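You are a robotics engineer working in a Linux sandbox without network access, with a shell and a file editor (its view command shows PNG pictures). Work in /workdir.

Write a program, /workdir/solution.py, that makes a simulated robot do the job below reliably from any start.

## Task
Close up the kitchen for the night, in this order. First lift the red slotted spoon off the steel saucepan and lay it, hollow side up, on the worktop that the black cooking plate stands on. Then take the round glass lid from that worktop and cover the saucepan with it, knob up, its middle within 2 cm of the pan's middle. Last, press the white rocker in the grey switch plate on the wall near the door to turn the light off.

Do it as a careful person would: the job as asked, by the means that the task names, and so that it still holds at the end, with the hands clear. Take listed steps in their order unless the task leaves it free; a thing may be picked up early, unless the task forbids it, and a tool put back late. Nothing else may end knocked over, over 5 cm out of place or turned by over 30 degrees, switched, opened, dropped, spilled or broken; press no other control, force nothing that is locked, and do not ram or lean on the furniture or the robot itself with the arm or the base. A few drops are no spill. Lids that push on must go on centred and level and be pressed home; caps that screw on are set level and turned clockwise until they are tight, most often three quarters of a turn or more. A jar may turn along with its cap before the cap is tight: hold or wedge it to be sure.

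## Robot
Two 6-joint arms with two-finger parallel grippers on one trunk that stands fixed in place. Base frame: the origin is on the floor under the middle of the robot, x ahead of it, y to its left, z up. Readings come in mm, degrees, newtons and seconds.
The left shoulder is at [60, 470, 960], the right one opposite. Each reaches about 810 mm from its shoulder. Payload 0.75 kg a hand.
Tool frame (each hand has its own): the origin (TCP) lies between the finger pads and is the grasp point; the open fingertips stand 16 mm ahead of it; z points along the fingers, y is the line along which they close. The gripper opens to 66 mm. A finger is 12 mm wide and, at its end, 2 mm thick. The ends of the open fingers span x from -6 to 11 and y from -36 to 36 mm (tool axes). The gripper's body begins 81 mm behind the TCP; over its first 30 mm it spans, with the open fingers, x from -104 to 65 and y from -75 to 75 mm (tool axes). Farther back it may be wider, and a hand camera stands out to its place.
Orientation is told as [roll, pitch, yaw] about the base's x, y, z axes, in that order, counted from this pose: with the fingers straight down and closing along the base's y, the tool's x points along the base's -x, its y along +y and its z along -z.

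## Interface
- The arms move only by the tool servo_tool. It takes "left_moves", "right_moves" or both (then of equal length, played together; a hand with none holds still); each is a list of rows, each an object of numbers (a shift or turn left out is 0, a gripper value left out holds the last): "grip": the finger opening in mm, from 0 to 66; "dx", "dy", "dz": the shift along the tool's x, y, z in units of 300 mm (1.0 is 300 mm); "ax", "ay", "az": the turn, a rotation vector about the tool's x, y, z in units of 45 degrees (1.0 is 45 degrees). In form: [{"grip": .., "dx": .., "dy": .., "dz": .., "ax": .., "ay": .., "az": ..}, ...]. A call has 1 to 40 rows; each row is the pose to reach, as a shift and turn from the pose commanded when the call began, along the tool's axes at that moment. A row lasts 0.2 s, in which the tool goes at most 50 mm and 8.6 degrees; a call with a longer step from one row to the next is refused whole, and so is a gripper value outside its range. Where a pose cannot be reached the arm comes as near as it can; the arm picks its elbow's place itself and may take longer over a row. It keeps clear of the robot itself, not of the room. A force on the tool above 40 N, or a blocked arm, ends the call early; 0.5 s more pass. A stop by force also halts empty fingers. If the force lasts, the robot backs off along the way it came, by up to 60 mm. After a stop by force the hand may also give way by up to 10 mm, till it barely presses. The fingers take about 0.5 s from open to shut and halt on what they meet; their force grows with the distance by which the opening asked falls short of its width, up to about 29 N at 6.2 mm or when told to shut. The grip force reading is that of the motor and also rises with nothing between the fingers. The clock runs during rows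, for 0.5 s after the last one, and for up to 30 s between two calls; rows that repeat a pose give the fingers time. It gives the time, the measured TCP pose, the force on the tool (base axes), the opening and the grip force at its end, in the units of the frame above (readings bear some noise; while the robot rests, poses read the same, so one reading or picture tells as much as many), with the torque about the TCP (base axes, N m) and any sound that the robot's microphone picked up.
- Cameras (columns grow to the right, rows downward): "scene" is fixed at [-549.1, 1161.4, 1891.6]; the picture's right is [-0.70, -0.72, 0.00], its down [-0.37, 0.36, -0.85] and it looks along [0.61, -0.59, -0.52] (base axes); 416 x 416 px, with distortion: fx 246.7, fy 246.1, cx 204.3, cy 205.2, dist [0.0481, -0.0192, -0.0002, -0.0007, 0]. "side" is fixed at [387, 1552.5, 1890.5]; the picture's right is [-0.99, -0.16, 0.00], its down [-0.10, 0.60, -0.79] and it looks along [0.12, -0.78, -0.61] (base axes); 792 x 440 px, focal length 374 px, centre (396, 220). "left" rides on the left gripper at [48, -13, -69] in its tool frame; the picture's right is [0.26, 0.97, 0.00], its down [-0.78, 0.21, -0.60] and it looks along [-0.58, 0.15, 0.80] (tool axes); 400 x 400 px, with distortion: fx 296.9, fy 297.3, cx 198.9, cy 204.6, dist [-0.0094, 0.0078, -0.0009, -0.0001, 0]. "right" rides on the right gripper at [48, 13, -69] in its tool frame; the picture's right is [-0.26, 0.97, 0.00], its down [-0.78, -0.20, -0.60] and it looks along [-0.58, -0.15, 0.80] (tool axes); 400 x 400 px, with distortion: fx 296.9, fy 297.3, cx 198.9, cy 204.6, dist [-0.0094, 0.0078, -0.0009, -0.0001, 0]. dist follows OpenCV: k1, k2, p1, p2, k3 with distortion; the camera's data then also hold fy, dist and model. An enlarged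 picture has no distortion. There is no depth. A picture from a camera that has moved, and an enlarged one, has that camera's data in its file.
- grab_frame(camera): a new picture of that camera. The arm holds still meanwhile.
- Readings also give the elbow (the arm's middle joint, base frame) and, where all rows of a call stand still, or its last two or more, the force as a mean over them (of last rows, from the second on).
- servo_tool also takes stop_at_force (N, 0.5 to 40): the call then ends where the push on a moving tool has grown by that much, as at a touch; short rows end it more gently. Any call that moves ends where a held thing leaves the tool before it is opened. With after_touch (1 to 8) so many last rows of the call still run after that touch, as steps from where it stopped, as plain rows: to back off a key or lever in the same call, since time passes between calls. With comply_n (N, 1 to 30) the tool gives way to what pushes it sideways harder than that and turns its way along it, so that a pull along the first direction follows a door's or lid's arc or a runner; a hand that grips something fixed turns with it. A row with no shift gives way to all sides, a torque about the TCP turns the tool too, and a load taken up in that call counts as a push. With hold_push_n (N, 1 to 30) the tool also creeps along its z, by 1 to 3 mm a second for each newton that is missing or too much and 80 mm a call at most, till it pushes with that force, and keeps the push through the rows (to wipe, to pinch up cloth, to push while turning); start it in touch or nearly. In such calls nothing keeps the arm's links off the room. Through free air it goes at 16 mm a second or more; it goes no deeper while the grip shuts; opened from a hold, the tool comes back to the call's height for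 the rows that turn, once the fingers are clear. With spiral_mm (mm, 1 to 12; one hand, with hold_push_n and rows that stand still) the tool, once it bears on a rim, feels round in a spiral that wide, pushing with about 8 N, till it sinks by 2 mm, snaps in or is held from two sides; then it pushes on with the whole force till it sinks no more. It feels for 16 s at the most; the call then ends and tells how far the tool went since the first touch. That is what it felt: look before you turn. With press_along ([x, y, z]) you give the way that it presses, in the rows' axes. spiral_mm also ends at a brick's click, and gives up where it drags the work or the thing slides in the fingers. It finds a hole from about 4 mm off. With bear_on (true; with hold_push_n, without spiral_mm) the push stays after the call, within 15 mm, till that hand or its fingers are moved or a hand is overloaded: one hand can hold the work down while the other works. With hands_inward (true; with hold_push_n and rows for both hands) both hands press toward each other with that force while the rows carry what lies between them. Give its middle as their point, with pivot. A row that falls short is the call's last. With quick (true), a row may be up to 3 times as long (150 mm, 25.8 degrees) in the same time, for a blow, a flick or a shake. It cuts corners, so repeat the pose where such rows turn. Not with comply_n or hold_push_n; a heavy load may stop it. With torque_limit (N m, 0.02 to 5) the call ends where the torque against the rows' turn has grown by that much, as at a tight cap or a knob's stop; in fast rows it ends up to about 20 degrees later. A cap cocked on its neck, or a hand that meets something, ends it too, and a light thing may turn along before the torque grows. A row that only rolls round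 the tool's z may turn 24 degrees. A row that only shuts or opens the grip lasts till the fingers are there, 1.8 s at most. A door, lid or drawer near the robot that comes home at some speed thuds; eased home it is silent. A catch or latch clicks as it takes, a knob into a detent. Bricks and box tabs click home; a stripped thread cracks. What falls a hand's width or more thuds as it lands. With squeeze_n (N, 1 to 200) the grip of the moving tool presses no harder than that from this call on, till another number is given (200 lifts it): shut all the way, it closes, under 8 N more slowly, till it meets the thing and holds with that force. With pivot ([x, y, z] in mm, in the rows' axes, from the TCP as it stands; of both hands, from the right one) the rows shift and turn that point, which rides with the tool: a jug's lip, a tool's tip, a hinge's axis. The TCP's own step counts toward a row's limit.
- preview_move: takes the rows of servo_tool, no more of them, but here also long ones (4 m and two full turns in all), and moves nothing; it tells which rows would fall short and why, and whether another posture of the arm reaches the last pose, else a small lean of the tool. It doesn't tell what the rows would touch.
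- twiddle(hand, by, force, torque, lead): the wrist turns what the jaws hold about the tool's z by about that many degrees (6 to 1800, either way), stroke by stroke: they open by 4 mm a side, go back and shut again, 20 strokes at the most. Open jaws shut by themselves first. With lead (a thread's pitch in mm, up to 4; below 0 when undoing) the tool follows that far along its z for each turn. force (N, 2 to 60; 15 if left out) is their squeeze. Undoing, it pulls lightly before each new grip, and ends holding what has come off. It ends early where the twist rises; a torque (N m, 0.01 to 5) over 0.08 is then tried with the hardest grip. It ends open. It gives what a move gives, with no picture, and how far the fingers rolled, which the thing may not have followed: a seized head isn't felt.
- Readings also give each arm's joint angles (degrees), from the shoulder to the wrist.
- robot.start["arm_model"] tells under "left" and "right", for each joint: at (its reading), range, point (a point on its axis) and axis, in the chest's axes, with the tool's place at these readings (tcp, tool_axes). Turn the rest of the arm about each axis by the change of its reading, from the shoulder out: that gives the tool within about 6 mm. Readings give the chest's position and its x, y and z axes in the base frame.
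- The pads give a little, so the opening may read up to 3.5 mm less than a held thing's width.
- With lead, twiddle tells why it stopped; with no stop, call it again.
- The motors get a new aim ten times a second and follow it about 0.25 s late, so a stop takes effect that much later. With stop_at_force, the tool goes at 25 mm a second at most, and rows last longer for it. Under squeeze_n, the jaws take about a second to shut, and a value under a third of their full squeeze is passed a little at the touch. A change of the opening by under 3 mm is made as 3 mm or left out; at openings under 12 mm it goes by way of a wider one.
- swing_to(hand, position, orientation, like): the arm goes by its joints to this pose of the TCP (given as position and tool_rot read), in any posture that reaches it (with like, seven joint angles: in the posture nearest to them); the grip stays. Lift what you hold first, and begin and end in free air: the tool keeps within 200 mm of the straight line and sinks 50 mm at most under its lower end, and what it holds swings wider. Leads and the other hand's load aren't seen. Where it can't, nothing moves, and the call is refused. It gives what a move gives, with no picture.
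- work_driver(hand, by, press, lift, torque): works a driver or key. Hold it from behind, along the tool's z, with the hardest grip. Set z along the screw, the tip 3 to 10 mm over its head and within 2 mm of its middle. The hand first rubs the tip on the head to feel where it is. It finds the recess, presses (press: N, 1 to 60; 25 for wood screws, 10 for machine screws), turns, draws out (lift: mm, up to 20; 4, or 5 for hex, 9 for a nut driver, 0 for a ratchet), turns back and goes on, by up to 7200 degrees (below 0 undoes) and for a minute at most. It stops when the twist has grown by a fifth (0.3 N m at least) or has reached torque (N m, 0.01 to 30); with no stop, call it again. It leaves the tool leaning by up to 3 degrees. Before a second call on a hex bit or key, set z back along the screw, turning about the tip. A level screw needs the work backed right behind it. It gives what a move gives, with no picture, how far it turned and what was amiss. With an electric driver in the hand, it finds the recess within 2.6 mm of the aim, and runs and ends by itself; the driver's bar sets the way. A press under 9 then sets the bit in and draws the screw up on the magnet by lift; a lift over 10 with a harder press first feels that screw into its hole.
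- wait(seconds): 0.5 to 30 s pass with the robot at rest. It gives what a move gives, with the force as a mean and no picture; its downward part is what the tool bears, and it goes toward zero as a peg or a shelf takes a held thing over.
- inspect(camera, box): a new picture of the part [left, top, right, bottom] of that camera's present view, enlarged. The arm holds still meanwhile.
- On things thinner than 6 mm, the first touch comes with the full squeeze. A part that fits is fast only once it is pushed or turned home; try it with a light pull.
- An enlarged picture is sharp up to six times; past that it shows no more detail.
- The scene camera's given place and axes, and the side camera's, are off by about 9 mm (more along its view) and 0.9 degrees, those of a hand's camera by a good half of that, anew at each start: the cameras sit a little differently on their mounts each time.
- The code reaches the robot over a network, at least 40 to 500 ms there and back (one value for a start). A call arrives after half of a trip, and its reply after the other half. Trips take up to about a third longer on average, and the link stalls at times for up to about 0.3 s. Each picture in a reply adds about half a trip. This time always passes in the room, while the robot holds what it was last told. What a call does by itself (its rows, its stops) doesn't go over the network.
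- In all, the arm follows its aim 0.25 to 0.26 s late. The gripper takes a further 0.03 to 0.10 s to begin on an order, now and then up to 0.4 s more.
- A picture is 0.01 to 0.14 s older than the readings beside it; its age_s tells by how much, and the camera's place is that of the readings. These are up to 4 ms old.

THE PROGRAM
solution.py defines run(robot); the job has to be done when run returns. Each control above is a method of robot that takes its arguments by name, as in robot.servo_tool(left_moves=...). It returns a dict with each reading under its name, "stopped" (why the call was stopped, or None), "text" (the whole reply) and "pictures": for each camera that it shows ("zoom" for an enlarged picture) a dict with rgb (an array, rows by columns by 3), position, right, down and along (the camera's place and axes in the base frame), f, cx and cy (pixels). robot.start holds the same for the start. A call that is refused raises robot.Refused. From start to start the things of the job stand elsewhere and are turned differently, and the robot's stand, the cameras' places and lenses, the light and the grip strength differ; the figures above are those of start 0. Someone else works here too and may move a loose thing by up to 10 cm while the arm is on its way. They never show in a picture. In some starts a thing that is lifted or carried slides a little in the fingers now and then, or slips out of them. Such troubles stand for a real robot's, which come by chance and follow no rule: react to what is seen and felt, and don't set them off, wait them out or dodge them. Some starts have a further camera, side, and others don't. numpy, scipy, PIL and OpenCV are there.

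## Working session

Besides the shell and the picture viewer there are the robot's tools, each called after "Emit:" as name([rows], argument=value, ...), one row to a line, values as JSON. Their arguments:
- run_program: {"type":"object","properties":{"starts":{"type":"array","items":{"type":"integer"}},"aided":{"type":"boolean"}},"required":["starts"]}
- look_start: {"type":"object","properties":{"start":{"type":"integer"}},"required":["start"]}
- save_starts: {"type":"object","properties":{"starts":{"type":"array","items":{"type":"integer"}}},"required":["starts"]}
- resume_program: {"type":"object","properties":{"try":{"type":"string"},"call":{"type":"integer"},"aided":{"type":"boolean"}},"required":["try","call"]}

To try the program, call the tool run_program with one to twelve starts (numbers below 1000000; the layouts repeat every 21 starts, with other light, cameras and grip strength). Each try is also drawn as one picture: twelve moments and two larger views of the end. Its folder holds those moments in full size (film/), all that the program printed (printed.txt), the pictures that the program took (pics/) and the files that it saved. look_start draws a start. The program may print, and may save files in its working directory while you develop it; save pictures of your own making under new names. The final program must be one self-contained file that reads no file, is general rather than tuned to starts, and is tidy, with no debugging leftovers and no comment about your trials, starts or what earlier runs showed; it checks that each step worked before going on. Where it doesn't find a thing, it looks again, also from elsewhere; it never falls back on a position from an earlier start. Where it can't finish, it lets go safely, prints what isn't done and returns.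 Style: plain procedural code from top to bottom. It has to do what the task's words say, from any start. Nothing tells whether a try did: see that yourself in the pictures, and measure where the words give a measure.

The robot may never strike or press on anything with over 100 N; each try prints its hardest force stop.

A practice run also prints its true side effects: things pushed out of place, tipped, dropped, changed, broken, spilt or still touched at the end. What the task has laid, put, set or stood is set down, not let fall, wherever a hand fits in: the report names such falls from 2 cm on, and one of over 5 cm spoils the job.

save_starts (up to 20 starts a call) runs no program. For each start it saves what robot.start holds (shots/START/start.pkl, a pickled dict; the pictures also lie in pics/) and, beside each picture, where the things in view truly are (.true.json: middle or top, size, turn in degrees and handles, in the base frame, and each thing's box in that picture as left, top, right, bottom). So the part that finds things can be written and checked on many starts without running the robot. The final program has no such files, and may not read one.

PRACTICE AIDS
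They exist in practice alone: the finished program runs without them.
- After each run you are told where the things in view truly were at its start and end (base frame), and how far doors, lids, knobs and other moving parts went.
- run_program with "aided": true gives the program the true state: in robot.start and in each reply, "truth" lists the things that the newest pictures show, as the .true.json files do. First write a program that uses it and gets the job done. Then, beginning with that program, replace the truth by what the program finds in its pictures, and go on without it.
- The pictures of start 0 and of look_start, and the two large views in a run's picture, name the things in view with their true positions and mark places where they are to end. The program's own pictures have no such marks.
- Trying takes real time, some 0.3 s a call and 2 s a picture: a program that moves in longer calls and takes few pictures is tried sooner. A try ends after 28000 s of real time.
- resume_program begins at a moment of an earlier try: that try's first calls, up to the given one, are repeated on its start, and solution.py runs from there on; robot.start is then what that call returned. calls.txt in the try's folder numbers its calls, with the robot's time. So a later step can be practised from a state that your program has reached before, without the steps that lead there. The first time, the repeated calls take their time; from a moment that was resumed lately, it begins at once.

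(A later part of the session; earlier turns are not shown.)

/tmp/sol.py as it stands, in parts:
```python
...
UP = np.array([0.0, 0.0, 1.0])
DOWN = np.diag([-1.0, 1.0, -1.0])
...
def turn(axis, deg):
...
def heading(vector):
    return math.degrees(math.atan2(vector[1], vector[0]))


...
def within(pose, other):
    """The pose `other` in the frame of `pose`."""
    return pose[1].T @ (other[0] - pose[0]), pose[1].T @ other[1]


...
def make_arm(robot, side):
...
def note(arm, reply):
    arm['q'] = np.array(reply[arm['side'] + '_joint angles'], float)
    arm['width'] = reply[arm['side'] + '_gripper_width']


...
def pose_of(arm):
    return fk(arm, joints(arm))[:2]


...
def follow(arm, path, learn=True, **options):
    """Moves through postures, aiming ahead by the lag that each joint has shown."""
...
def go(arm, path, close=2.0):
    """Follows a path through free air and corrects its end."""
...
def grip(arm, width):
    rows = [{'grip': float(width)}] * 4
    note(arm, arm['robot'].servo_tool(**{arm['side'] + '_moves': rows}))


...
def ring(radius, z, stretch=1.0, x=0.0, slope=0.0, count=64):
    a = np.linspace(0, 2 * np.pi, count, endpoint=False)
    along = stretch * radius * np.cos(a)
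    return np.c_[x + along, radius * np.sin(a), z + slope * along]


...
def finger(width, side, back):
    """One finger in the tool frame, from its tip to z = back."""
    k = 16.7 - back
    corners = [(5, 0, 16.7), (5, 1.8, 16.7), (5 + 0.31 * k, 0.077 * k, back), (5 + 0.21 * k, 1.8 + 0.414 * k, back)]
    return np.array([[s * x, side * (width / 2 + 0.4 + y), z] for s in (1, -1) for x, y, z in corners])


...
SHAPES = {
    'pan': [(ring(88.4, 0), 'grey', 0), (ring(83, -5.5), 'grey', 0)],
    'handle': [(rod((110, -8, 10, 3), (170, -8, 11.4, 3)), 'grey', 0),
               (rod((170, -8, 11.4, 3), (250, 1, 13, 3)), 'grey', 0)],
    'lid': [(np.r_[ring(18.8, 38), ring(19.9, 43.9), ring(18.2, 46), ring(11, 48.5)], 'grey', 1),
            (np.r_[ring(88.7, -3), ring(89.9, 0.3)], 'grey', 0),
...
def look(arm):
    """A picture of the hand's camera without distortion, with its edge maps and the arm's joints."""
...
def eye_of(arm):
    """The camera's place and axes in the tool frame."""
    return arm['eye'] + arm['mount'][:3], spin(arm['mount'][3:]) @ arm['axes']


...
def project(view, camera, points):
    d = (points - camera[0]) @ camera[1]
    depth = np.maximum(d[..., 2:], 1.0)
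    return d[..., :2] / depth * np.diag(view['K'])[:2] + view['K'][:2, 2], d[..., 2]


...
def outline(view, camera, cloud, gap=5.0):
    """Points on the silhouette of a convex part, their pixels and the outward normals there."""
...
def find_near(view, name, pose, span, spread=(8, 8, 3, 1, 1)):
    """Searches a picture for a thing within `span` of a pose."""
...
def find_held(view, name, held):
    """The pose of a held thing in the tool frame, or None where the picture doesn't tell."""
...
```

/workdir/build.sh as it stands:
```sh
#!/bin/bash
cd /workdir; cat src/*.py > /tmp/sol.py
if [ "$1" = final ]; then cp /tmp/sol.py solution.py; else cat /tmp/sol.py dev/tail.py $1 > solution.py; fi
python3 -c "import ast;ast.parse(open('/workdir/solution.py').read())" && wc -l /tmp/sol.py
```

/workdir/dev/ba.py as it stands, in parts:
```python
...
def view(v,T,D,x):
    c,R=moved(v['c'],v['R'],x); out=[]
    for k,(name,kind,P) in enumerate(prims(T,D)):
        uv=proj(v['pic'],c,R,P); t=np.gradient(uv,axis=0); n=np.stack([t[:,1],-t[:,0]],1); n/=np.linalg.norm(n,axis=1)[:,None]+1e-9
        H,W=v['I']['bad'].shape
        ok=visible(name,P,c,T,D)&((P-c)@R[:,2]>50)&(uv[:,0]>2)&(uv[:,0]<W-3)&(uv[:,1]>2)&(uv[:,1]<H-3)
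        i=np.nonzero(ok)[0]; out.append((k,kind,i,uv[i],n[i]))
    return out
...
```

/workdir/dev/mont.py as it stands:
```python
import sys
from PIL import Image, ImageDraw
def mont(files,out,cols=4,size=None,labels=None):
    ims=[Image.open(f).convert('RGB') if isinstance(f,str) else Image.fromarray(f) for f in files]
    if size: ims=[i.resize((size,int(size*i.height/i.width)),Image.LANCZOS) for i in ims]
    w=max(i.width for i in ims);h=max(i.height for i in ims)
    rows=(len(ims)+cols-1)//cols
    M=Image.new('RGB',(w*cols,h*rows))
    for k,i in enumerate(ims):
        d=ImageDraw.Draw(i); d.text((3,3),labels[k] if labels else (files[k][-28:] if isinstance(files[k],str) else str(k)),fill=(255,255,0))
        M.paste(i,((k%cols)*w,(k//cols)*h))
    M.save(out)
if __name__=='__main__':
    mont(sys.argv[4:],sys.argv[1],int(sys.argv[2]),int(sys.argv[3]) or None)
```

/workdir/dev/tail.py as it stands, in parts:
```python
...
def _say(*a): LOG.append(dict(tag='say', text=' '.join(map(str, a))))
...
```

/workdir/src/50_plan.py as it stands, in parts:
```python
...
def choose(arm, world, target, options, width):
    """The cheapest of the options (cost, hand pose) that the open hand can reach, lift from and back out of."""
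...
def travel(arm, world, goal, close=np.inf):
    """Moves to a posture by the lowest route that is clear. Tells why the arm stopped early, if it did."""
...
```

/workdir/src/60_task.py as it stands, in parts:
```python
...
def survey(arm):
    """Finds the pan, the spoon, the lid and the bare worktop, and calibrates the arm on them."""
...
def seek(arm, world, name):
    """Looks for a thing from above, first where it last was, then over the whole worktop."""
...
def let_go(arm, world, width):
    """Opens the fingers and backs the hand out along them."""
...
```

View /workdir/runs/012_start0/film.png

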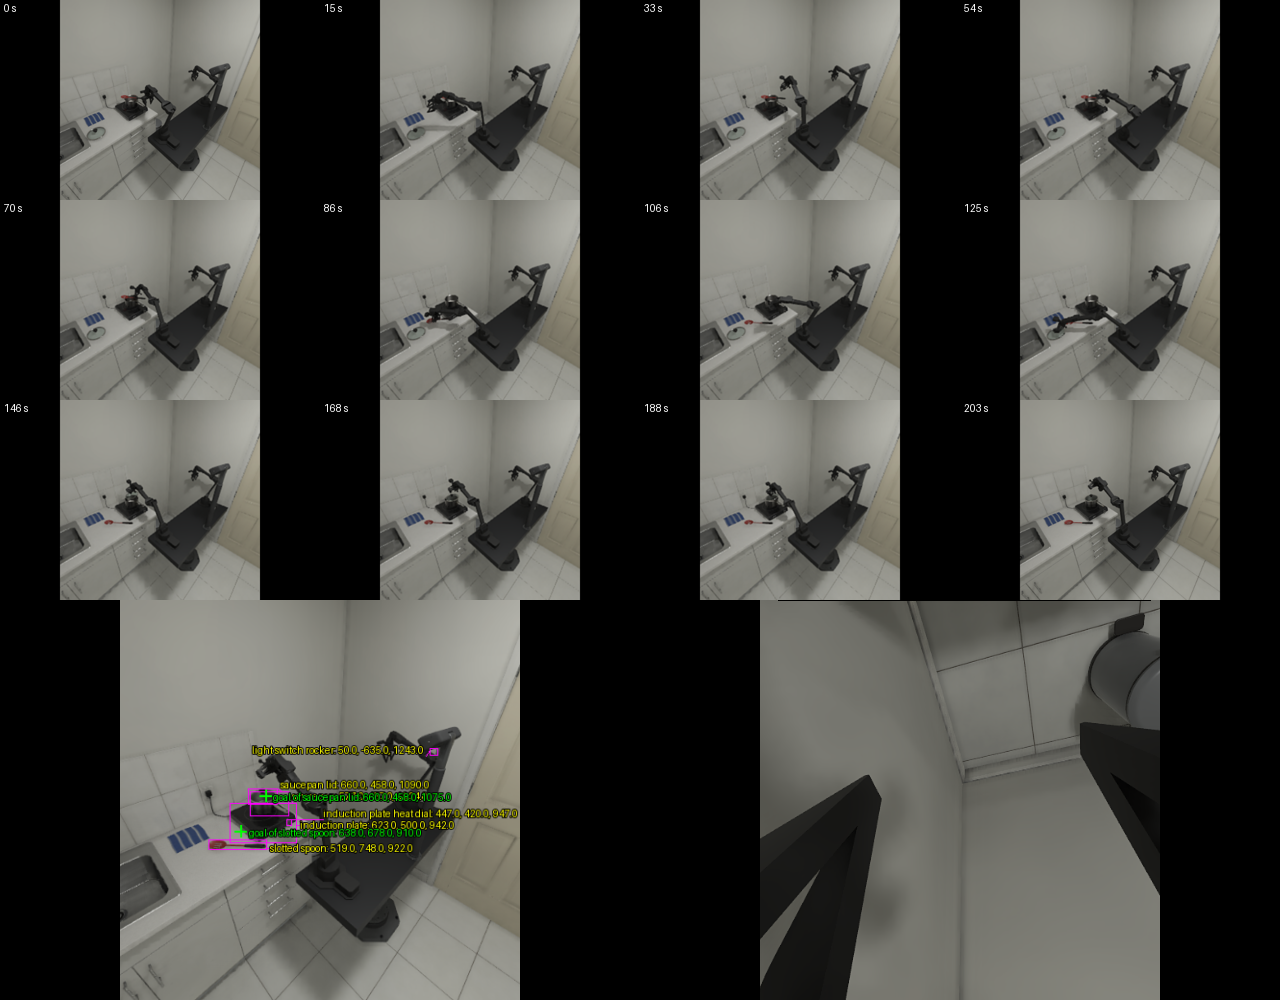

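```bash
cd /workdir; cat > dev/rp.py <<'E'
import sys, pickle, glob, time, copy; sys.path.insert(0,'/workdir/dev')
from types import SimpleNamespace
from mont import mont
exec(''.join(open(f).read() for f in sorted(glob.glob('/workdir/src/*.py'))))
np.set_printoptions(precision=1,suppress=True,linewidth=200)
def load(run): return pickle.load(open(f'/workdir/runs/{run}/log.pkl','rb'))
def frames(L): return {l['n']:l for l in L if l['tag']=='grab_frame' and 'arm' in l}
def view_of(l,arm=None):
    a=copy.deepcopy(l['arm']); a['robot']=SimpleNamespace(grab_frame=lambda camera:l)
    v=look(a); v['n']=l['n']; v['truth']={t['name']:t for t in l.get('truth') or []}
    if arm is not None: v['arm']=arm
    return v
def dots(im,uv,col,s=1):
    for u,v in uv:
        if abs(u)<5000 and abs(v)<5000: cv2.circle(im,(int(((u+.5)*s-.5)*16),int(((v+.5)*s-.5)*16)),12,col,-1,cv2.LINE_AA,4)
def show(view,sets=(),s=1.5,gamma=.7):
    im=cv2.resize((255*(np.clip(view['rgb'],0,255)/255)**gamma).astype(np.uint8),None,fx=s,fy=s,interpolation=cv2.INTER_CUBIC)
    for uv,col in sets: dots(im,uv,col,s)
    return im
G,Rd,B,Y=(0,255,0),(255,60,60),(60,160,255),(255,255,0)
def lines(view,camera,name,pose,col=G):
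    return [(outline(view,within(pose,camera),C,5)[1],col) for C,_,_ in SHAPES[name]]
def fingers(view,col=Y):
    return [(outline(view,eye_of(view['arm']),finger(view['width'],s,-40),6)[1],col) for s in (1,-1)]
def world_of(L): return [l for l in L if l['tag']=='world'][0]
E
cat > /tmp/a.py <<'E'
exec(open('/workdir/dev/rp.py').read())
L=load('012_start0'); F=frames(L); ims=[];lab=[]
for n in (28,32,35,57,59,64):
    v=view_of(F[n]); name,held=v['arm']['load']; new=find_held(v,name,held); cam=eye_of(v['arm'])
    ims.append(show(v,lines(v,cam,name,held,Rd)+(lines(v,cam,name,new) if new else [])+fingers(v))); lab.append(str(n))
mont(ims,'/tmp/m.png',3,labels=lab)
E
python3 /tmp/a.py; cut -c1-200 runs/012_start1/trace.txt | grep -v '^cal \|^any [3579] '
```

```text
calibrated [ 0.7 -0.3  0.   0.7 -0.9 -1.3 -0.3] [-2.6 -6.1  7.7  0.  -0.3 -0.1] seat [-6.2 -6.3  6.4] [5, 4, 5] 0.3s
calibrated [ 0.5 -0.3  0.   0.6 -0.7 -1.1 -0.5] [-3.5 -6.3  7.1 -0.1 -0.1 -0.1] seat [-6.2 -6.3  6.4] [5, 4, 5] 0.2s
world {'pan': (array([ 663.2,  530.7, 1064.6]), -138), 'lid': (array([494.6, 987.2, 918.3]), 0), 'spoon': (array([ 659.8,  507.7, 1075.5]), 81)} true [array([ 662.7,  531.5, 1064. ]), array([489., 989
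choose spoon 858 [ 1. 36.  0. 36. -6. 83. 83.] [ 653.6  485.7 1081.9] 0.0s
near 22 spoon 12 sc0.85 n137 [6 7 9] p[ 662.6  507.3 1074.5] sl0.6 d [ 2.8 -0.4 -1. ] true [ 660.  509. 1073.]
choose spoon 1 [ 1. 37.  0. 34. -6. 84. 83.] [ 656.5  485.3 1080.7] 0.0s
grip 46 -> 46.0 tcp [ 633.3  477.9 1127.6]
grip 0 -> 6.2 tcp [ 657.3  484.8 1081.1]
grip 46 -> 46.0 tcp [ 645.1  485.4 1094.1]
grip 66 -> 66.0 tcp [ 601.7  480.4 1146.2]
any 32 spoon sc0.86 n129 [9 8 7] p[ 635.   509.3 1076.2] sl3.0 OK true [ 634.  510. 1073.] 3.1s
choose spoon 858 [-6. 31.  0. 45.  5. 81. 78.] [ 632.2  509.6 1082.6] 0.0s
near 36 spoon 12 sc0.83 n149 [8 7 3] p[ 637.   508.7 1073. ] sl1.2 d [ 2.  -0.6 -3.2] true [ 634.  510. 1073.]
choose spoon 1 [-5. 31.  0. 45.  5. 81. 78.] [ 633.9  508.9 1079.3] 0.0s
grip 46 -> 46.0 tcp [ 609.9  511.3 1132.7]
grip 0 -> 6.2 tcp [ 635.1  507.4 1078.9]
held 42 spoon sc0.60 n83 [9 0 6] p[-2.3  1.1  8.3] sl157.7 w 6.2 change [-1.6 -0.   1.7] [-2.7  3.5  0.5] slant now 2.9 true tilt 2
choose spoon 419 [-30.  24.   0.  85. -17.  55. 129.] [487.4 768.9 933.4] 0.0s
held 46 spoon sc0.51 n78 [9 0 6] p[-2.5  1.5  9.4] sl156.8 w 6.2 change [-0.2  0.4  1.1] [ 0.9 -0.1  0.2] slant now 0.8 true tilt 5
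choose spoon 406 [-30.  23.   0.  85. -17.  54. 129.] [487.4 768.6 933.5] 0.0s
grip 26 -> 26.2 tcp [486.1 769.3 931.8]
grip 66 -> 66.0 tcp [476.1 746.8 981.1]
any 55 spoon sc0.94 n77 [7 9 8] p[487.3 775.6 917.3] sl18.7 OK true [485. 778. 917.] 0.8s
SPOON OK [487.3 775.6 917.3] {'name': 'slotted spoon', 'centre': [485.0, 778.0, 922.0], 'size': [324.0, 66.0, 23.0], 'yaw': 153.0, 'tilt': 16, 'foot_top_z': [901.0, 942.0], 'handles': [[577.0, 730.0, 
choose lid 42 [-50.  43.   0.  52.  -0.  45.  -0.] [493.8 986.4 962.8] 0.0s
near 58 lid 12 sc0.61 n148 [9 6 5] p[493.1 986.6 917.5] sl0.2 d [-1.5 -0.7 -0.8] true [489. 989. 919.]
choose lid 1 [-50.  42.   0.  53.   0.  45.  -0.] [492.3 985.4 962.1] 0.0s
grip 66 -> 66.0 tcp [ 470.7  958.  1004.2]
grip 0 -> 37.8 tcp [491.9 986.7 961. ]
held 65 lid sc0.52 n127 [7 6 6] p[27.  -0.4 32.2] sl141.5 w 37.8 change [ 1.5  0.3 -0.2] [ 1.  -0.6 -0. ] slant now 0.2 true tilt 0
choose lid 76 [-6. 28.  0. 48.  0. 65.  0.] [ 664.2  531.3 1114.1] 0.0s
held 67 lid sc0.62 n129 [9 5 6] p[28.2 -0.9 30.7] sl144.1 w 37.0 change [ 1.2 -0.5 -1.5] [ 1.8 -1.9  0. ] slant now 2.2 true tilt 2
near 68 pan 12 sc0.68 n102 [6 9] p[ 664.2  530.1 1065. ] sl0.2 d [ 1.1 -0.6  0.4] true [ 662.7  531.5 1064. ]
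choose lid 76 [-6. 32.  0. 40.  0. 72. -0.] [ 668.9  531.4 1113.9] 0.0s
held 71 lid sc0.67 n122 [9 4 5] p[30.3 -0.8 29.8] sl144.8 w 36.8 change [ 2.1  0.1 -0.9] [ 0.9 -0.  -0. ] slant now 1.2 true tilt 2
choose lid 76 [-6. 34.  0. 36.  0. 75.  1.] [ 671.6  532.1 1114.3] 0.0s
held 74 lid sc0.71 n124 [9 5 5] p[29.9 -0.4 29.9] sl145.3 w 36.8 change [-0.3  0.4  0.1] [ 0.7 -0.   0. ] slant now 0.6 true tilt 1
choose lid 76 [-6. 35.  0. 34.  0. 76.  1.] [ 671.7  532.1 1114.1] 0.0s
grip 66 -> 65.8 tcp [ 671.8  533.5 1116. ]
grip 66 -> 65.8 tcp [ 645.3  531.1 1141.2]
any 83 lid sc0.83 n197 [9 8 8] p[ 669.1  534.3 1071.8] sl2.4 OK true [ 666.  535. 1074.] 0.5s
LID OK [4.9 4.2 6.8] slant 2.4 true [ 3.3  3.5 10. ] 3
```

View /tmp/m.png

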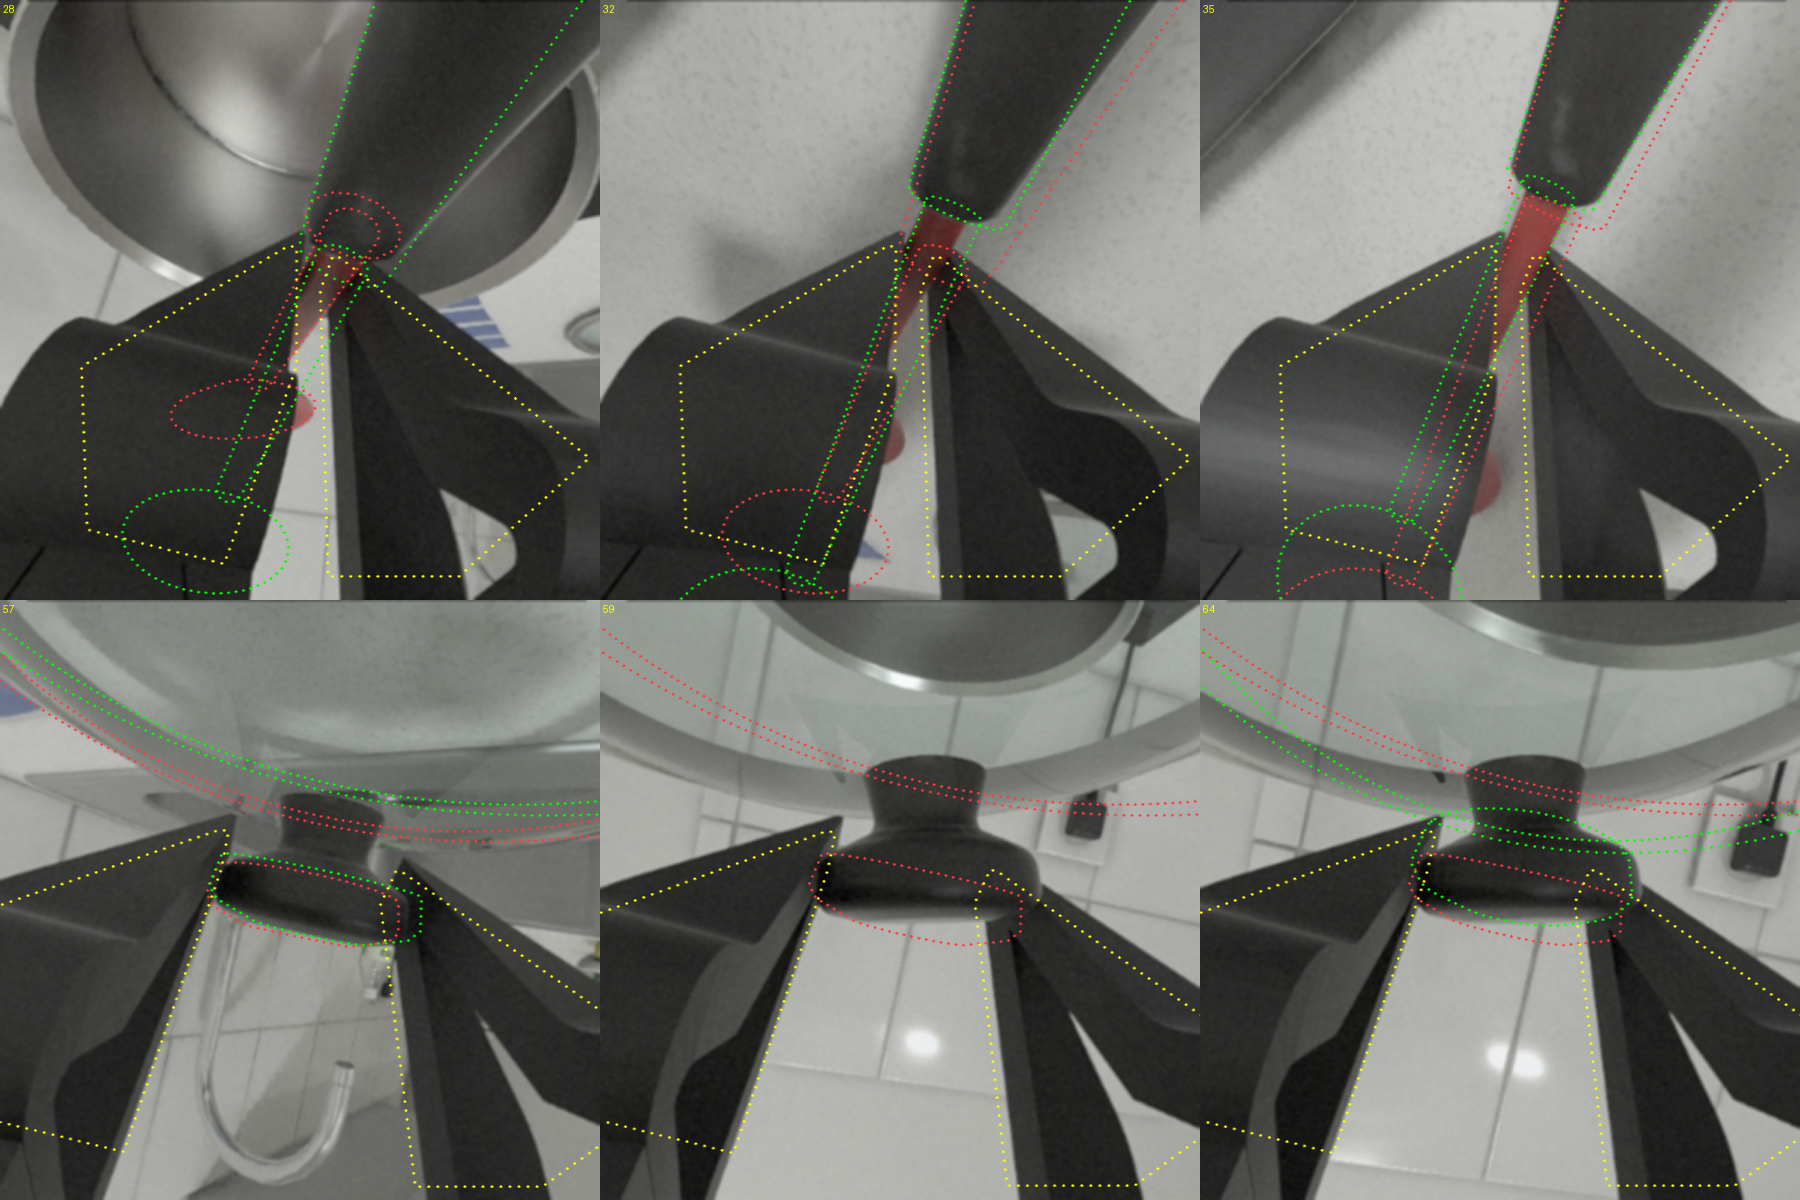

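```bash
cd /workdir; cat > /tmp/a.py <<'E'
exec(open('/workdir/dev/rp.py').read())
L=load('012_start1')
for l in L:
    if l.get('n') in (26,27,28,29):
        print(l['n'],l['tag'],l['stopped'],len(l['kw'].get('left_moves',[])),l['left_position'],l['left_gripper_width'],l['left_finger_force'],l['time']); 
        print([x for x in l['text'].split('\n') if not x.startswith(('left_','right_','chest'))][:12])
        print([(t['name'],t['centre'],t.get('yaw'),t.get('tilt')) for t in l.get('truth') or [] if 'spoon' in t['name']])
print(l.keys())
E
python3 /tmp/a.py; sed -n 24,34p runs/012_start1/calls.txt | cut -c1-200
```

```text
26 servo_tool None 4 [655.2, 487.8, 1079.2] 6.2 28.7 71.3
['time: 71.3', "left joints allow a turn about the tool's z of: [260.0, -90.0]"]
[('slotted spoon', [660.0, 509.0, 1079.0], 83.0, 27)]
27 servo_tool None 7 [641.5, 488.2, 1098.0] 2.6 29.3 73.4
['time: 73.4', "left joints allow a turn about the tool's z of: [250.0, -90.0]"]
[('slotted spoon', [647.0, 509.0, 1101.0], 85.0, 74)]
28 servo_tool None 4 [642.7, 488.3, 1092.4] 46.0 0.0 76.3
['time: 76.3', "left joints allow a turn about the tool's z of: [250.0, -90.0]"]
[('slotted spoon', [634.0, 510.0, 1078.0], 84.0, 1)]
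29 servo_tool None 9 [599.6, 481.8, 1144.0] 46.0 0.0 78.8
['time: 78.8', "left joints allow a turn about the tool's z of: [250.0, -90.0]"]
[('slotted spoon', [634.0, 510.0, 1078.0], 84.0, 1)]
dict_keys(['tag', 'text'])
24 68.6 s servo_tool
25 69.5 s servo_tool
26 71.3 s servo_tool
27 73.4 s servo_tool
28 76.3 s servo_tool
29 78.8 s servo_tool
30 81.4 s servo_tool
31 89.0 s servo_tool
32 89.2 s grab_frame
33 100.1 s servo_tool
34 101.0 s servo_tool
```

```bash
cd /workdir; cat > /tmp/exp1.py <<'E'
def _sp():
    t=TRUE['slotted spoon']; c=np.array(t['centre']); h=np.array(t['handles'][0])
    return 'tilt %d pitch %.0f yaw %d c %s' % (t['tilt'], np.degrees(np.arcsin(np.clip((c[2]-4-h[2])/104,-1,1))), t['yaw'], c)
def _run(robot):
    arm=make_arm(robot,'left'); world=survey(arm); start=world['spoon']
    for along,side0,sq in ((-24,0,200),(-92,0,200),(-92,24,200),(-24,24,10),(-24,24,200)):
        p,R=world['spoon']; level = turn('z', heading(R[:, 0])) @ turn('y', -math.degrees(math.asin(R[2, 0])))
        opts=[]
        for tilt in range(-50,51,10):
          for flip in (0,180):
            for side in {side0,-side0}:
                T = level @ turn('z', flip) @ turn('x', side) @ turn('y', -tilt) @ DOWN
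                opts.append((0.05*abs(tilt)+flip/45,(p+along*R[:,0]-(3 if along<-50 else 0)*UP-7*T[:,2],T)))
        plan=choose(arm,world,'spoon',opts,46)
        if not plan: _say('EXP',along,side0,'no plan'); continue
        travel(arm,world,plan['back'][-1],3)
        fit=find_near(look(arm),'spoon',world['spoon'],12)
        hand=within(world['spoon'],plan['pose']); p=fit['pose'][0]+fit['pose'][1]@hand[0]; world['spoon']=fit['pose']
        plan=choose(arm,world,'spoon',[(0,(p,plan['pose'][1]))],46) or plan
        grip(arm,46); go(arm,plan['back'][::-1]+[plan['q']]); s0=_sp()
        arm['load']='spoon',within(pose_of(arm),world['spoon'])
        note(arm,robot.servo_tool(left_moves=[{'grip':0}]*4,squeeze_n=sq))
        _say('EXP',along,side0,sq,'q',plan['q'].round(),'\n   EXP before',s0,'\n   EXP closed',arm['width'],_sp())
        follow(arm,plan['up']); look(arm); _say('   EXP lifted',arm['width'],_sp())
        note(arm,robot.wait(seconds=8)); look(arm); _say('   EXP waited',arm['width'],_sp())
        follow(arm,plan['up'][::-1]+[plan['q']],learn=False)
        note(arm,robot.servo_tool(left_moves=[{'grip':46}]*4,squeeze_n=200))
        let_go(arm,world,46); _say('   EXP left',_sp()); seek(arm,world,'spoon')
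E
./build.sh /tmp/exp1.py
```

```text
1126 /tmp/sol.py
```

Emit:
run_program(starts=[2,3,19], aided=true)

```text
start 2: the program ran to its end; ended at 285 s after 108 calls; force stops 0; side effects: slotted spoon was let fall 3 cm into its place; picture: runs/013_start2/film.png
truly, at the start (base frame, mm): slotted spoon middle [592.0, 418.0, 1078.0], turned 31.0 degrees; right sink unit worktop top [588.0, 678.0, 910.0], turned -90.0 degrees; saucepan lid middle [489.0, 870.0, 939.0], turned -93.0 degrees; saucepan middle [530.0, 443.0, 1024.0], turned 171.0 degrees; light switch rocker middle [0.0, -635.0, 1243.0], turned to 7.0 degrees (shut -7.0, open 7.0); induction plate heat dial middle [397.0, 420.0, 947.0], turned to 210.0 degrees (shut 210.0, open 0.0); induction plate middle [573.0, 500.0, 942.0], turned -90.0 degrees
truly, at the end (base frame, mm): slotted spoon middle [562.0, 441.0, 1077.0], turned 34.0 degrees; right sink unit worktop top [588.0, 678.0, 910.0], turned -90.0 degrees; saucepan lid middle [489.0, 870.0, 939.0], turned -93.0 degrees; saucepan middle [530.0, 443.0, 1024.0], turned 171.0 degrees; light switch rocker middle [0.0, -635.0, 1243.0], turned to 7.0 degrees (shut -7.0, open 7.0); induction plate middle [573.0, 500.0, 942.0], turned -90.0 degrees; induction plate heat dial middle [397.0, 420.0, 947.0], turned to 210.0 degrees (shut 210.0, open 0.0)
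truly, parts that move: light switch rocker turns from -7 (shut) to 7 (open) degrees: 7 at the start, 7 to 7 on the way, 7 at the end; induction plate heat dial turns from 210 (shut) to 0 (open) degrees: 210 at the start, 210 to 210 on the way, 210 at the end; top sink unit drawer slides from 0 (shut) to 475 (open) mm: 0 at the start, 0 to 0 on the way, 0 at the end

start 3: the program ran to its end; ended at 303 s after 112 calls; force stops 0; side effects: none; picture: runs/013_start3/film.png
truly, at the start (base frame, mm): slotted spoon middle [646.0, 471.0, 1078.0], turned 48.0 degrees; right sink unit worktop top [638.0, 628.0, 910.0], turned -90.0 degrees; saucepan lid middle [552.0, 905.0, 939.0], turned -23.0 degrees; saucepan middle [579.0, 477.0, 1024.0], turned -172.0 degrees; light switch rocker middle [50.0, -685.0, 1243.0], turned to 7.0 degrees (shut -7.0, open 7.0); induction plate middle [623.0, 450.0, 942.0], turned -90.0 degrees
truly, at the end (base frame, mm): slotted spoon middle [640.0, 476.0, 1078.0], turned 49.0 degrees; right sink unit worktop top [638.0, 628.0, 910.0], turned -90.0 degrees; saucepan lid middle [552.0, 905.0, 939.0], turned -23.0 degrees; saucepan middle [579.0, 477.0, 1024.0], turned -172.0 degrees; light switch rocker middle [50.0, -685.0, 1243.0], turned to 7.0 degrees (shut -7.0, open 7.0); induction plate heat dial middle [447.0, 370.0, 947.0], turned to 210.0 degrees (shut 210.0, open 0.0); induction plate middle [623.0, 450.0, 942.0], turned -90.0 degrees; top sink unit drawer middle [575.0, 571.0, 787.0], slid to 0.0 (shut 0.0, open 475.0)
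truly, parts that move: light switch rocker turns from -7 (shut) to 7 (open) degrees: 7 at the start, 7 to 7 on the way, 7 at the end; induction plate heat dial turns from 210 (shut) to 0 (open) degrees: 210 at the start, 210 to 210 on the way, 210 at the end; top sink unit drawer slides from 0 (shut) to 475 (open) mm: 0 at the start, 0 to 0 on the way, 0 at the end

start 19: the program ran to its end; ended at 191 s after 73 calls; force stops 0; side effects: none; picture: runs/013_start19/film.png
truly, at the start (base frame, mm): slotted spoon middle [612.0, 516.0, 1078.0], turned 93.0 degrees; right sink unit worktop top [588.0, 678.0, 910.0], turned -90.0 degrees; saucepan lid middle [466.0, 843.0, 939.0], turned 149.0 degrees; saucepan middle [560.0, 473.0, 1024.0], turned -128.0 degrees; light switch rocker middle [0.0, -635.0, 1243.0], turned to 7.0 degrees (shut -7.0, open 7.0); induction plate heat dial middle [397.0, 420.0, 947.0], turned to 210.0 degrees (shut 210.0, open 0.0); induction plate middle [573.0, 500.0, 942.0], turned -90.0 degrees
truly, at the end (base frame, mm): slotted spoon middle [617.0, 515.0, 1078.0], turned 92.0 degrees; right sink unit worktop top [588.0, 678.0, 910.0], turned -90.0 degrees; saucepan lid middle [466.0, 843.0, 939.0], turned 149.0 degrees; saucepan middle [560.0, 473.0, 1024.0], turned -127.0 degrees; light switch rocker middle [0.0, -635.0, 1243.0], turned to 7.0 degrees (shut -7.0, open 7.0); induction plate middle [573.0, 500.0, 942.0], turned -90.0 degrees; induction plate heat dial middle [397.0, 420.0, 947.0], turned to 210.0 degrees (shut 210.0, open 0.0); induction plate plug middle [879.0, 700.0, 1080.0], turned -90.0 degrees
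truly, parts that move: light switch rocker turns from -7 (shut) to 7 (open) degrees: 7 at the start, 7 to 7 on the way, 7 at the end; induction plate heat dial turns from 210 (shut) to 0 (open) degrees: 210 at the start, 210 to 210 on the way, 210 at the end; top sink unit drawer slides from 0 (shut) to 475 (open) mm: 0 at the start, 0 to 0 on the way, 0 at the end
```

```bash
cd /workdir; for s in 2 3 19; do grep -h 'EXP\|calibrated\|!!\|Error' runs/013_start$s/trace.txt | cut -c1-150; echo; done
```

```text
calibrated [-2.1  0.1  0.   0.2  2.9 -0.2 -3. ] [ 1.2  4.8  4.5  0.3 -0.3  0. ] seat [-1.2  4.6  3.1] [5, 4, 5] 0.2s
calibrated [-1.7  0.1  0.   0.2  2.8 -0.2 -3.1] [ 1.5  5.2  4.4  0.4 -0.3 -0.1] seat [-1.2  4.6  3.1] [5, 4, 5] 0.2s
EXP -24 0 200 q [ 9. 30.  0. 43. -6. 99. 40.] 
   EXP before tilt 1 pitch 1 yaw 31 c [ 592.  418. 1078.] 
   EXP closed 6.1 tilt 1 pitch 1 yaw 31 c [ 592.  417. 1078.]
   EXP lifted 6.1 tilt 1 pitch 1 yaw 31 c [ 580.  421. 1119.]
   EXP waited 6.1 tilt 1 pitch 1 yaw 31 c [ 581.  421. 1120.]
   EXP left tilt 1 pitch 1 yaw 31 c [ 594.  418. 1078.]
EXP -92 0 200 q [ 12.  23.   0.  53.   0. 104.  43.] 
   EXP before tilt 1 pitch 1 yaw 31 c [ 594.  418. 1078.] 
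   EXP closed 22.9 tilt 1 pitch 1 yaw 31 c [ 594.  418. 1078.]
   EXP lifted 22.9 tilt 10 pitch -9 yaw 33 c [ 590.  420. 1098.]
   EXP waited 22.9 tilt 10 pitch -10 yaw 33 c [ 590.  420. 1098.]
   EXP left tilt 1 pitch 1 yaw 31 c [ 593.  420. 1078.]
EXP -92 24 200 q [ 22.  32.   0.  43. -25. 116.  42.] 
   EXP before tilt 17 pitch 1 yaw 31 c [ 595.  418. 1078.] 
   EXP closed 22.3 tilt 11 pitch 1 yaw 30 c [ 594.  420. 1079.]
   EXP lifted 22.3 tilt 11 pitch 1 yaw 31 c [ 584.  422. 1115.]
   EXP waited 22.3 tilt 11 pitch 1 yaw 31 c [ 584.  422. 1118.]
   EXP left tilt 17 pitch 0 yaw 31 c [ 596.  420. 1078.]
EXP -24 24 10 q [-2. 25.  0. 54. 21. 90. 32.] 
   EXP before tilt 17 pitch 0 yaw 31 c [ 596.  420. 1078.] 
   EXP closed 6.1 tilt 29 pitch 1 yaw 32 c [ 594.  421. 1080.]
   EXP lifted 6.1 tilt 32 pitch 0 yaw 33 c [ 595.  422. 1115.]
   EXP waited 6.1 tilt 33 pitch -1 yaw 33 c [ 596.  422. 1115.]
   EXP left tilt 1 pitch 1 yaw 33 c [ 591.  428. 1078.]
EXP -24 24 200 q [ -5.  33.   0.  41.  27. 103.  33.] 
   EXP before tilt 1 pitch 1 yaw 33 c [ 591.  428. 1078.] 
   EXP closed 8.1 tilt 1 pitch 0 yaw 33 c [ 590.  429. 1078.]
  !! call 97 stopped in row 6 (left hand): the held thing left the tool; the commanded pose is now the measured one []
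   EXP lifted 0.0 tilt 1 pitch 0 yaw 35 c [ 578.  424. 1077.]
   EXP waited 0.0 tilt 1 pitch 0 yaw 35 c [ 578.  424. 1077.]
   EXP left tilt 9 pitch 1 yaw 34 c [ 562.  441. 1077.]

calibrated [ 1.5 -0.   0.   0.3 -1.3 -2.   2.9] [-3.3  2.  10.2 -0.5 -0.2 -0.1] seat [-6.   2.2  8.5] [5, 4, 5] 0.2s
calibrated [ 1.1  0.1  0.   0.2 -1.3 -2.   3. ] [-3.6  1.9 10.  -0.4 -0.2 -0.1] seat [-6.   2.2  8.5] [5, 4, 5] 0.2s
EXP -24 0 200 q [ 14.  30.   0.  50. -34.  79.  61.] 
   EXP before tilt 1 pitch 1 yaw 48 c [ 646.  471. 1078.] 
   EXP closed 8.0 tilt 1 pitch 1 yaw 47 c [ 646.  472. 1078.]
   EXP lifted 8.0 tilt 1 pitch 0 yaw 47 c [ 644.  468. 1120.]
   EXP waited 8.0 tilt 1 pitch 0 yaw 47 c [ 644.  468. 1120.]
   EXP left tilt 1 pitch 1 yaw 47 c [ 648.  468. 1078.]
EXP -92 0 200 q [ 15.  32.   0.  41. -17.  97.  57.] 
   EXP before tilt 1 pitch 1 yaw 47 c [ 648.  468. 1078.] 
   EXP closed 23.0 tilt 1 pitch 0 yaw 47 c [ 648.  468. 1078.]
   EXP lifted 22.6 tilt 2 pitch -2 yaw 47 c [ 637.  468. 1111.]
   EXP waited 22.6 tilt 3 pitch -3 yaw 47 c [ 637.  468. 1109.]
   EXP left tilt 1 pitch 1 yaw 46 c [ 649.  466. 1078.]
EXP -92 24 200 q [ 2. 24.  0. 56. 17. 83. 48.] 
   EXP before tilt 1 pitch 1 yaw 46 c [ 649.  466. 1078.] 
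   EXP closed 23.2 tilt 1 pitch 1 yaw 46 c [ 649.  466. 1078.]
   EXP lifted 23.2 tilt 2 pitch 1 yaw 45 c [ 650.  464. 1121.]
   EXP waited 23.2 tilt 2 pitch 1 yaw 45 c [ 650.  464. 1121.]
   EXP left tilt 1 pitch 1 yaw 45 c [ 652.  467. 1078.]
EXP -24 24 10 q [-1. 33.  0. 42. 11. 82. 46.] 
   EXP before tilt 1 pitch 1 yaw 45 c [ 652.  467. 1078.] 
   EXP closed 6.1 tilt 1 pitch 1 yaw 45 c [ 650.  468. 1078.]
   EXP lifted 6.1 tilt 1 pitch 0 yaw 45 c [ 639.  470. 1123.]
   EXP waited 6.1 tilt 1 pitch 0 yaw 46 c [ 640.  470. 1123.]
   EXP left tilt 17 pitch 1 yaw 45 c [ 651.  466. 1078.]
EXP -24 24 200 q [-1. 33.  0. 42. 11. 81. 45.] 
   EXP before tilt 17 pitch 1 yaw 45 c [ 651.  466. 1078.] 
   EXP closed 4.2 tilt 41 pitch 2 yaw 46 c [ 651.  464. 1081.]
   EXP lifted 1.9 tilt 73 pitch 3 yaw 48 c [ 639.  468. 1112.]
   EXP waited 1.9 tilt 73 pitch 3 yaw 48 c [ 639.  468. 1114.]
   EXP left tilt 1 pitch 1 yaw 49 c [ 640.  476. 1078.]

calibrated [ 0.3 -0.6  0.   0.8 -0.2  1.2  0.4] [ 0.1 -6.7 -6.1  0.1 -0.3 -0. ] seat [-1.9 -6.5 -7.4] [6, 4, 5] 0.4s
calibrated [-0.1 -0.5  0.   0.5 -0.3  1.5  0. ] [ 0.1 -6.3 -6.5  0.2 -0.2 -0.1] seat [-1.9 -6.5 -7.4] [5, 4, 5] 0.2s
EXP -24 0 no plan
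EXP -92 0 no plan
EXP -92 24 200 q [  7.  23.   0.  56.  -4.  77. 100.] 
   EXP before tilt 1 pitch 1 yaw 93 c [ 612.  516. 1078.] 
   EXP closed 23.2 tilt 2 pitch 1 yaw 92 c [ 612.  516. 1078.]
   EXP lifted 23.2 tilt 2 pitch 0 yaw 92 c [ 612.  515. 1121.]
   EXP waited 23.2 tilt 1 pitch 0 yaw 92 c [ 612.  515. 1121.]
   EXP left tilt 1 pitch 1 yaw 91 c [ 615.  515. 1078.]
EXP -24 24 10 q [-3. 22.  0. 58.  0. 76. 90.] 
   EXP before tilt 1 pitch 1 yaw 91 c [ 615.  515. 1078.] 
   EXP closed 8.4 tilt 2 pitch 1 yaw 92 c [ 616.  515. 1078.]
   EXP lifted 8.4 tilt 2 pitch 0 yaw 92 c [ 617.  515. 1112.]
   EXP waited 8.4 tilt 2 pitch 0 yaw 92 c [ 617.  515. 1111.]
   EXP left tilt 1 pitch 1 yaw 92 c [ 615.  516. 1078.]
EXP -24 24 200 q [-3. 22.  0. 58.  0. 76. 90.] 
   EXP before tilt 1 pitch 1 yaw 92 c [ 615.  516. 1078.] 
   EXP closed 8.4 tilt 1 pitch 1 yaw 92 c [ 616.  516. 1078.]
   EXP lifted 8.4 tilt 0 pitch 0 yaw 92 c [ 615.  515. 1116.]
   EXP waited 8.4 tilt 0 pitch 0 yaw 93 c [ 615.  515. 1117.]
   EXP left tilt 1 pitch 1 yaw 92 c [ 617.  515. 1078.]
```

```bash
cd /workdir; cat > /tmp/a.py <<'E'
exec(open('/workdir/dev/rp.py').read())
ims=[];lab=[]
for s in (2,3,19):
  L=load(f'013_start{s}'); F=frames(L); seen=0
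  for n,l in F.items():
    if l['arm']['load'] and 20<l['arm']['width']<25:
        seen+=1
        if seen%2: continue
        v=view_of(l); name,held=v['arm']['load']; new=find_held(v,name,held); cam=eye_of(v['arm'])
        ims.append(show(v,lines(v,cam,name,held,Rd)+(lines(v,cam,name,new) if new else [])+fingers(v))); lab.append(f'{s} {n}')
mont(ims,'/tmp/m.png',3,labels=lab)
E
python3 /tmp/a.py
```

```text
(no output)
```

View /tmp/m.png

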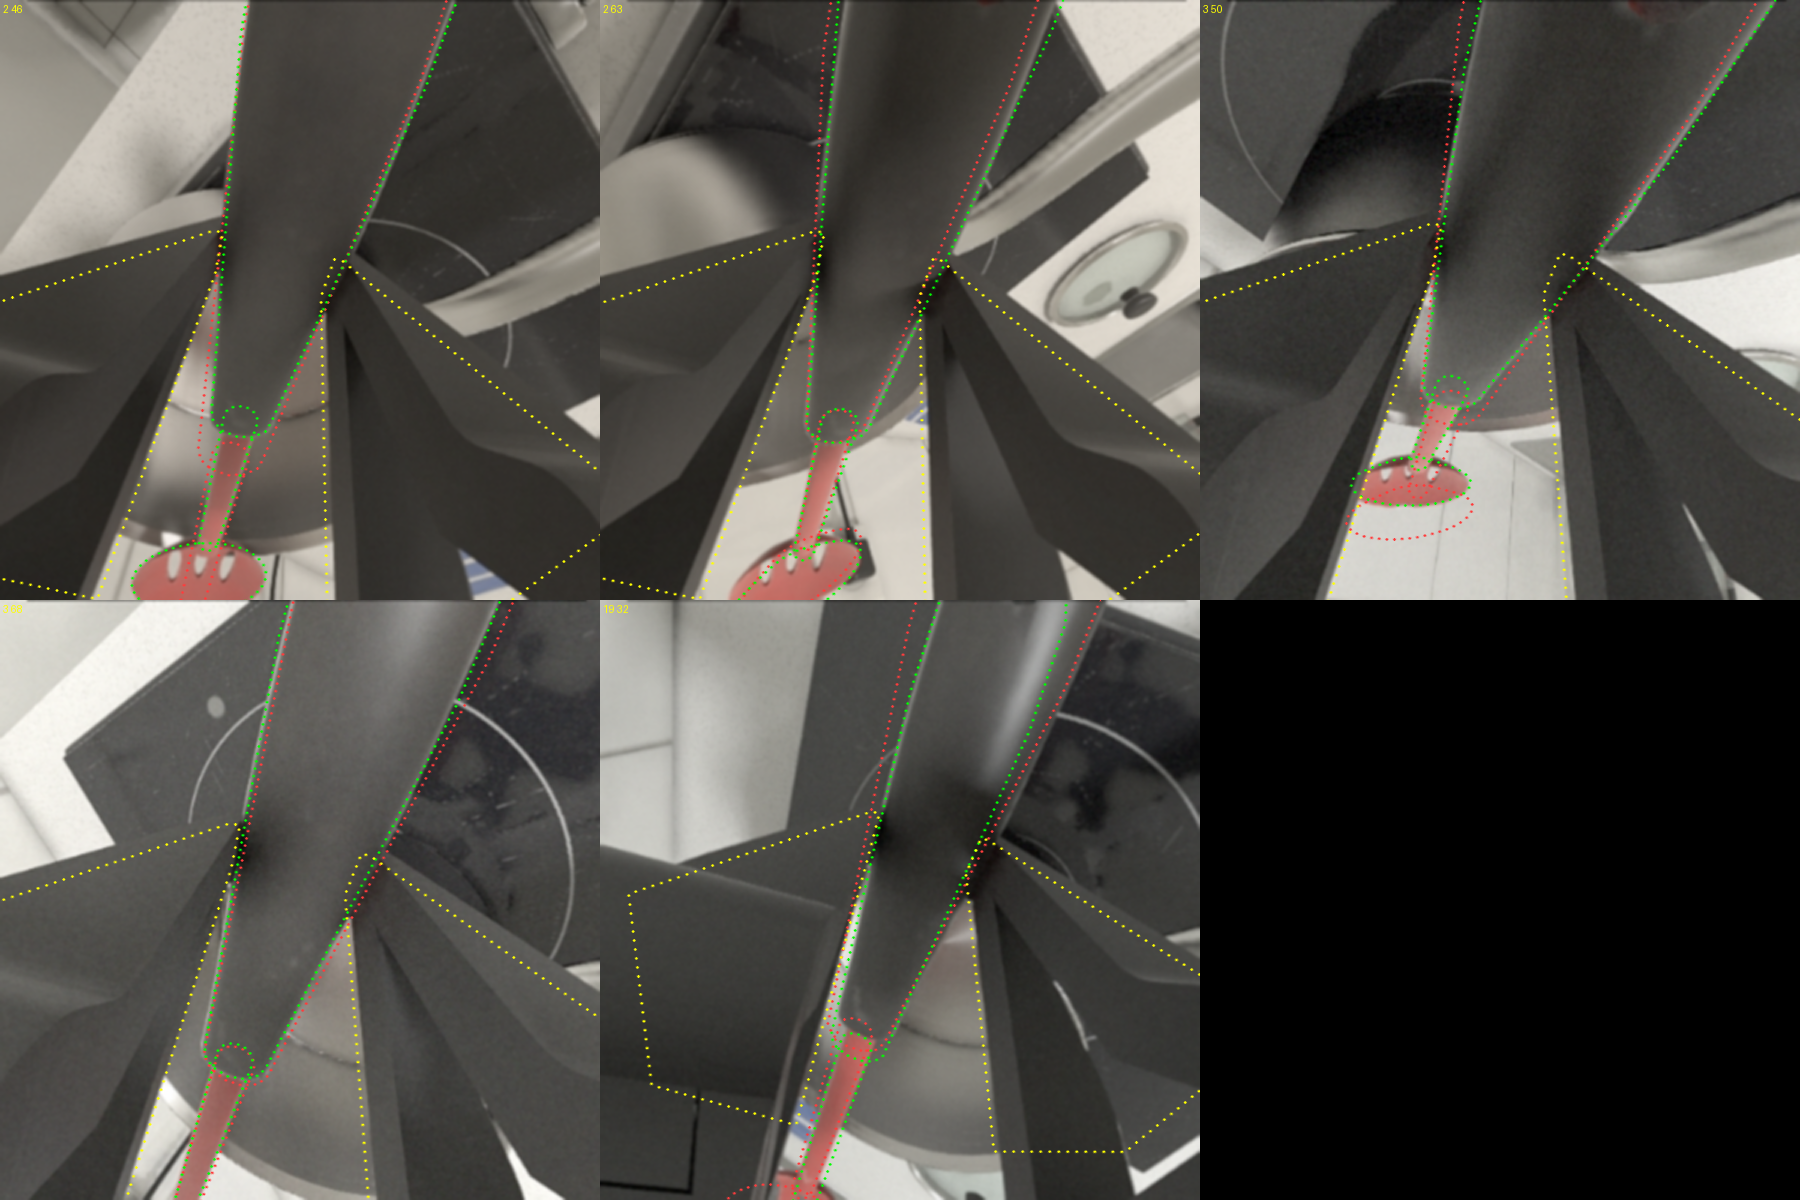

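```bash
cd /workdir; cat > /tmp/a.py <<'E'
exec(open('/workdir/dev/rp.py').read())
ims=[];lab=[]
for s,ns in ((1,(65,71)),(0,(64,91))):
  L=load(f'012_start{s}'); F=frames(L)
  for n in ns:
        v=view_of(F[n]); name,held=v['arm']['load']; cam=eye_of(v['arm'])
        if (s,n)==(0,64): held=(np.array([54.6,-1.3,8.8]),turn('y',-17)@held[1]) if 0 else held
        new=find_held(v,name,held)
        sets=lines(v,cam,name,new)+[(project(v,within(new,cam),ring(80,-9,count=200))[0],B)]
        ims.append(show(v,sets,2.2)[:600]); lab.append(f'{s} {n}')
mont(ims,'/tmp/m.png',2,labels=lab)
E
python3 /tmp/a.py
```

```text
(no output)
```

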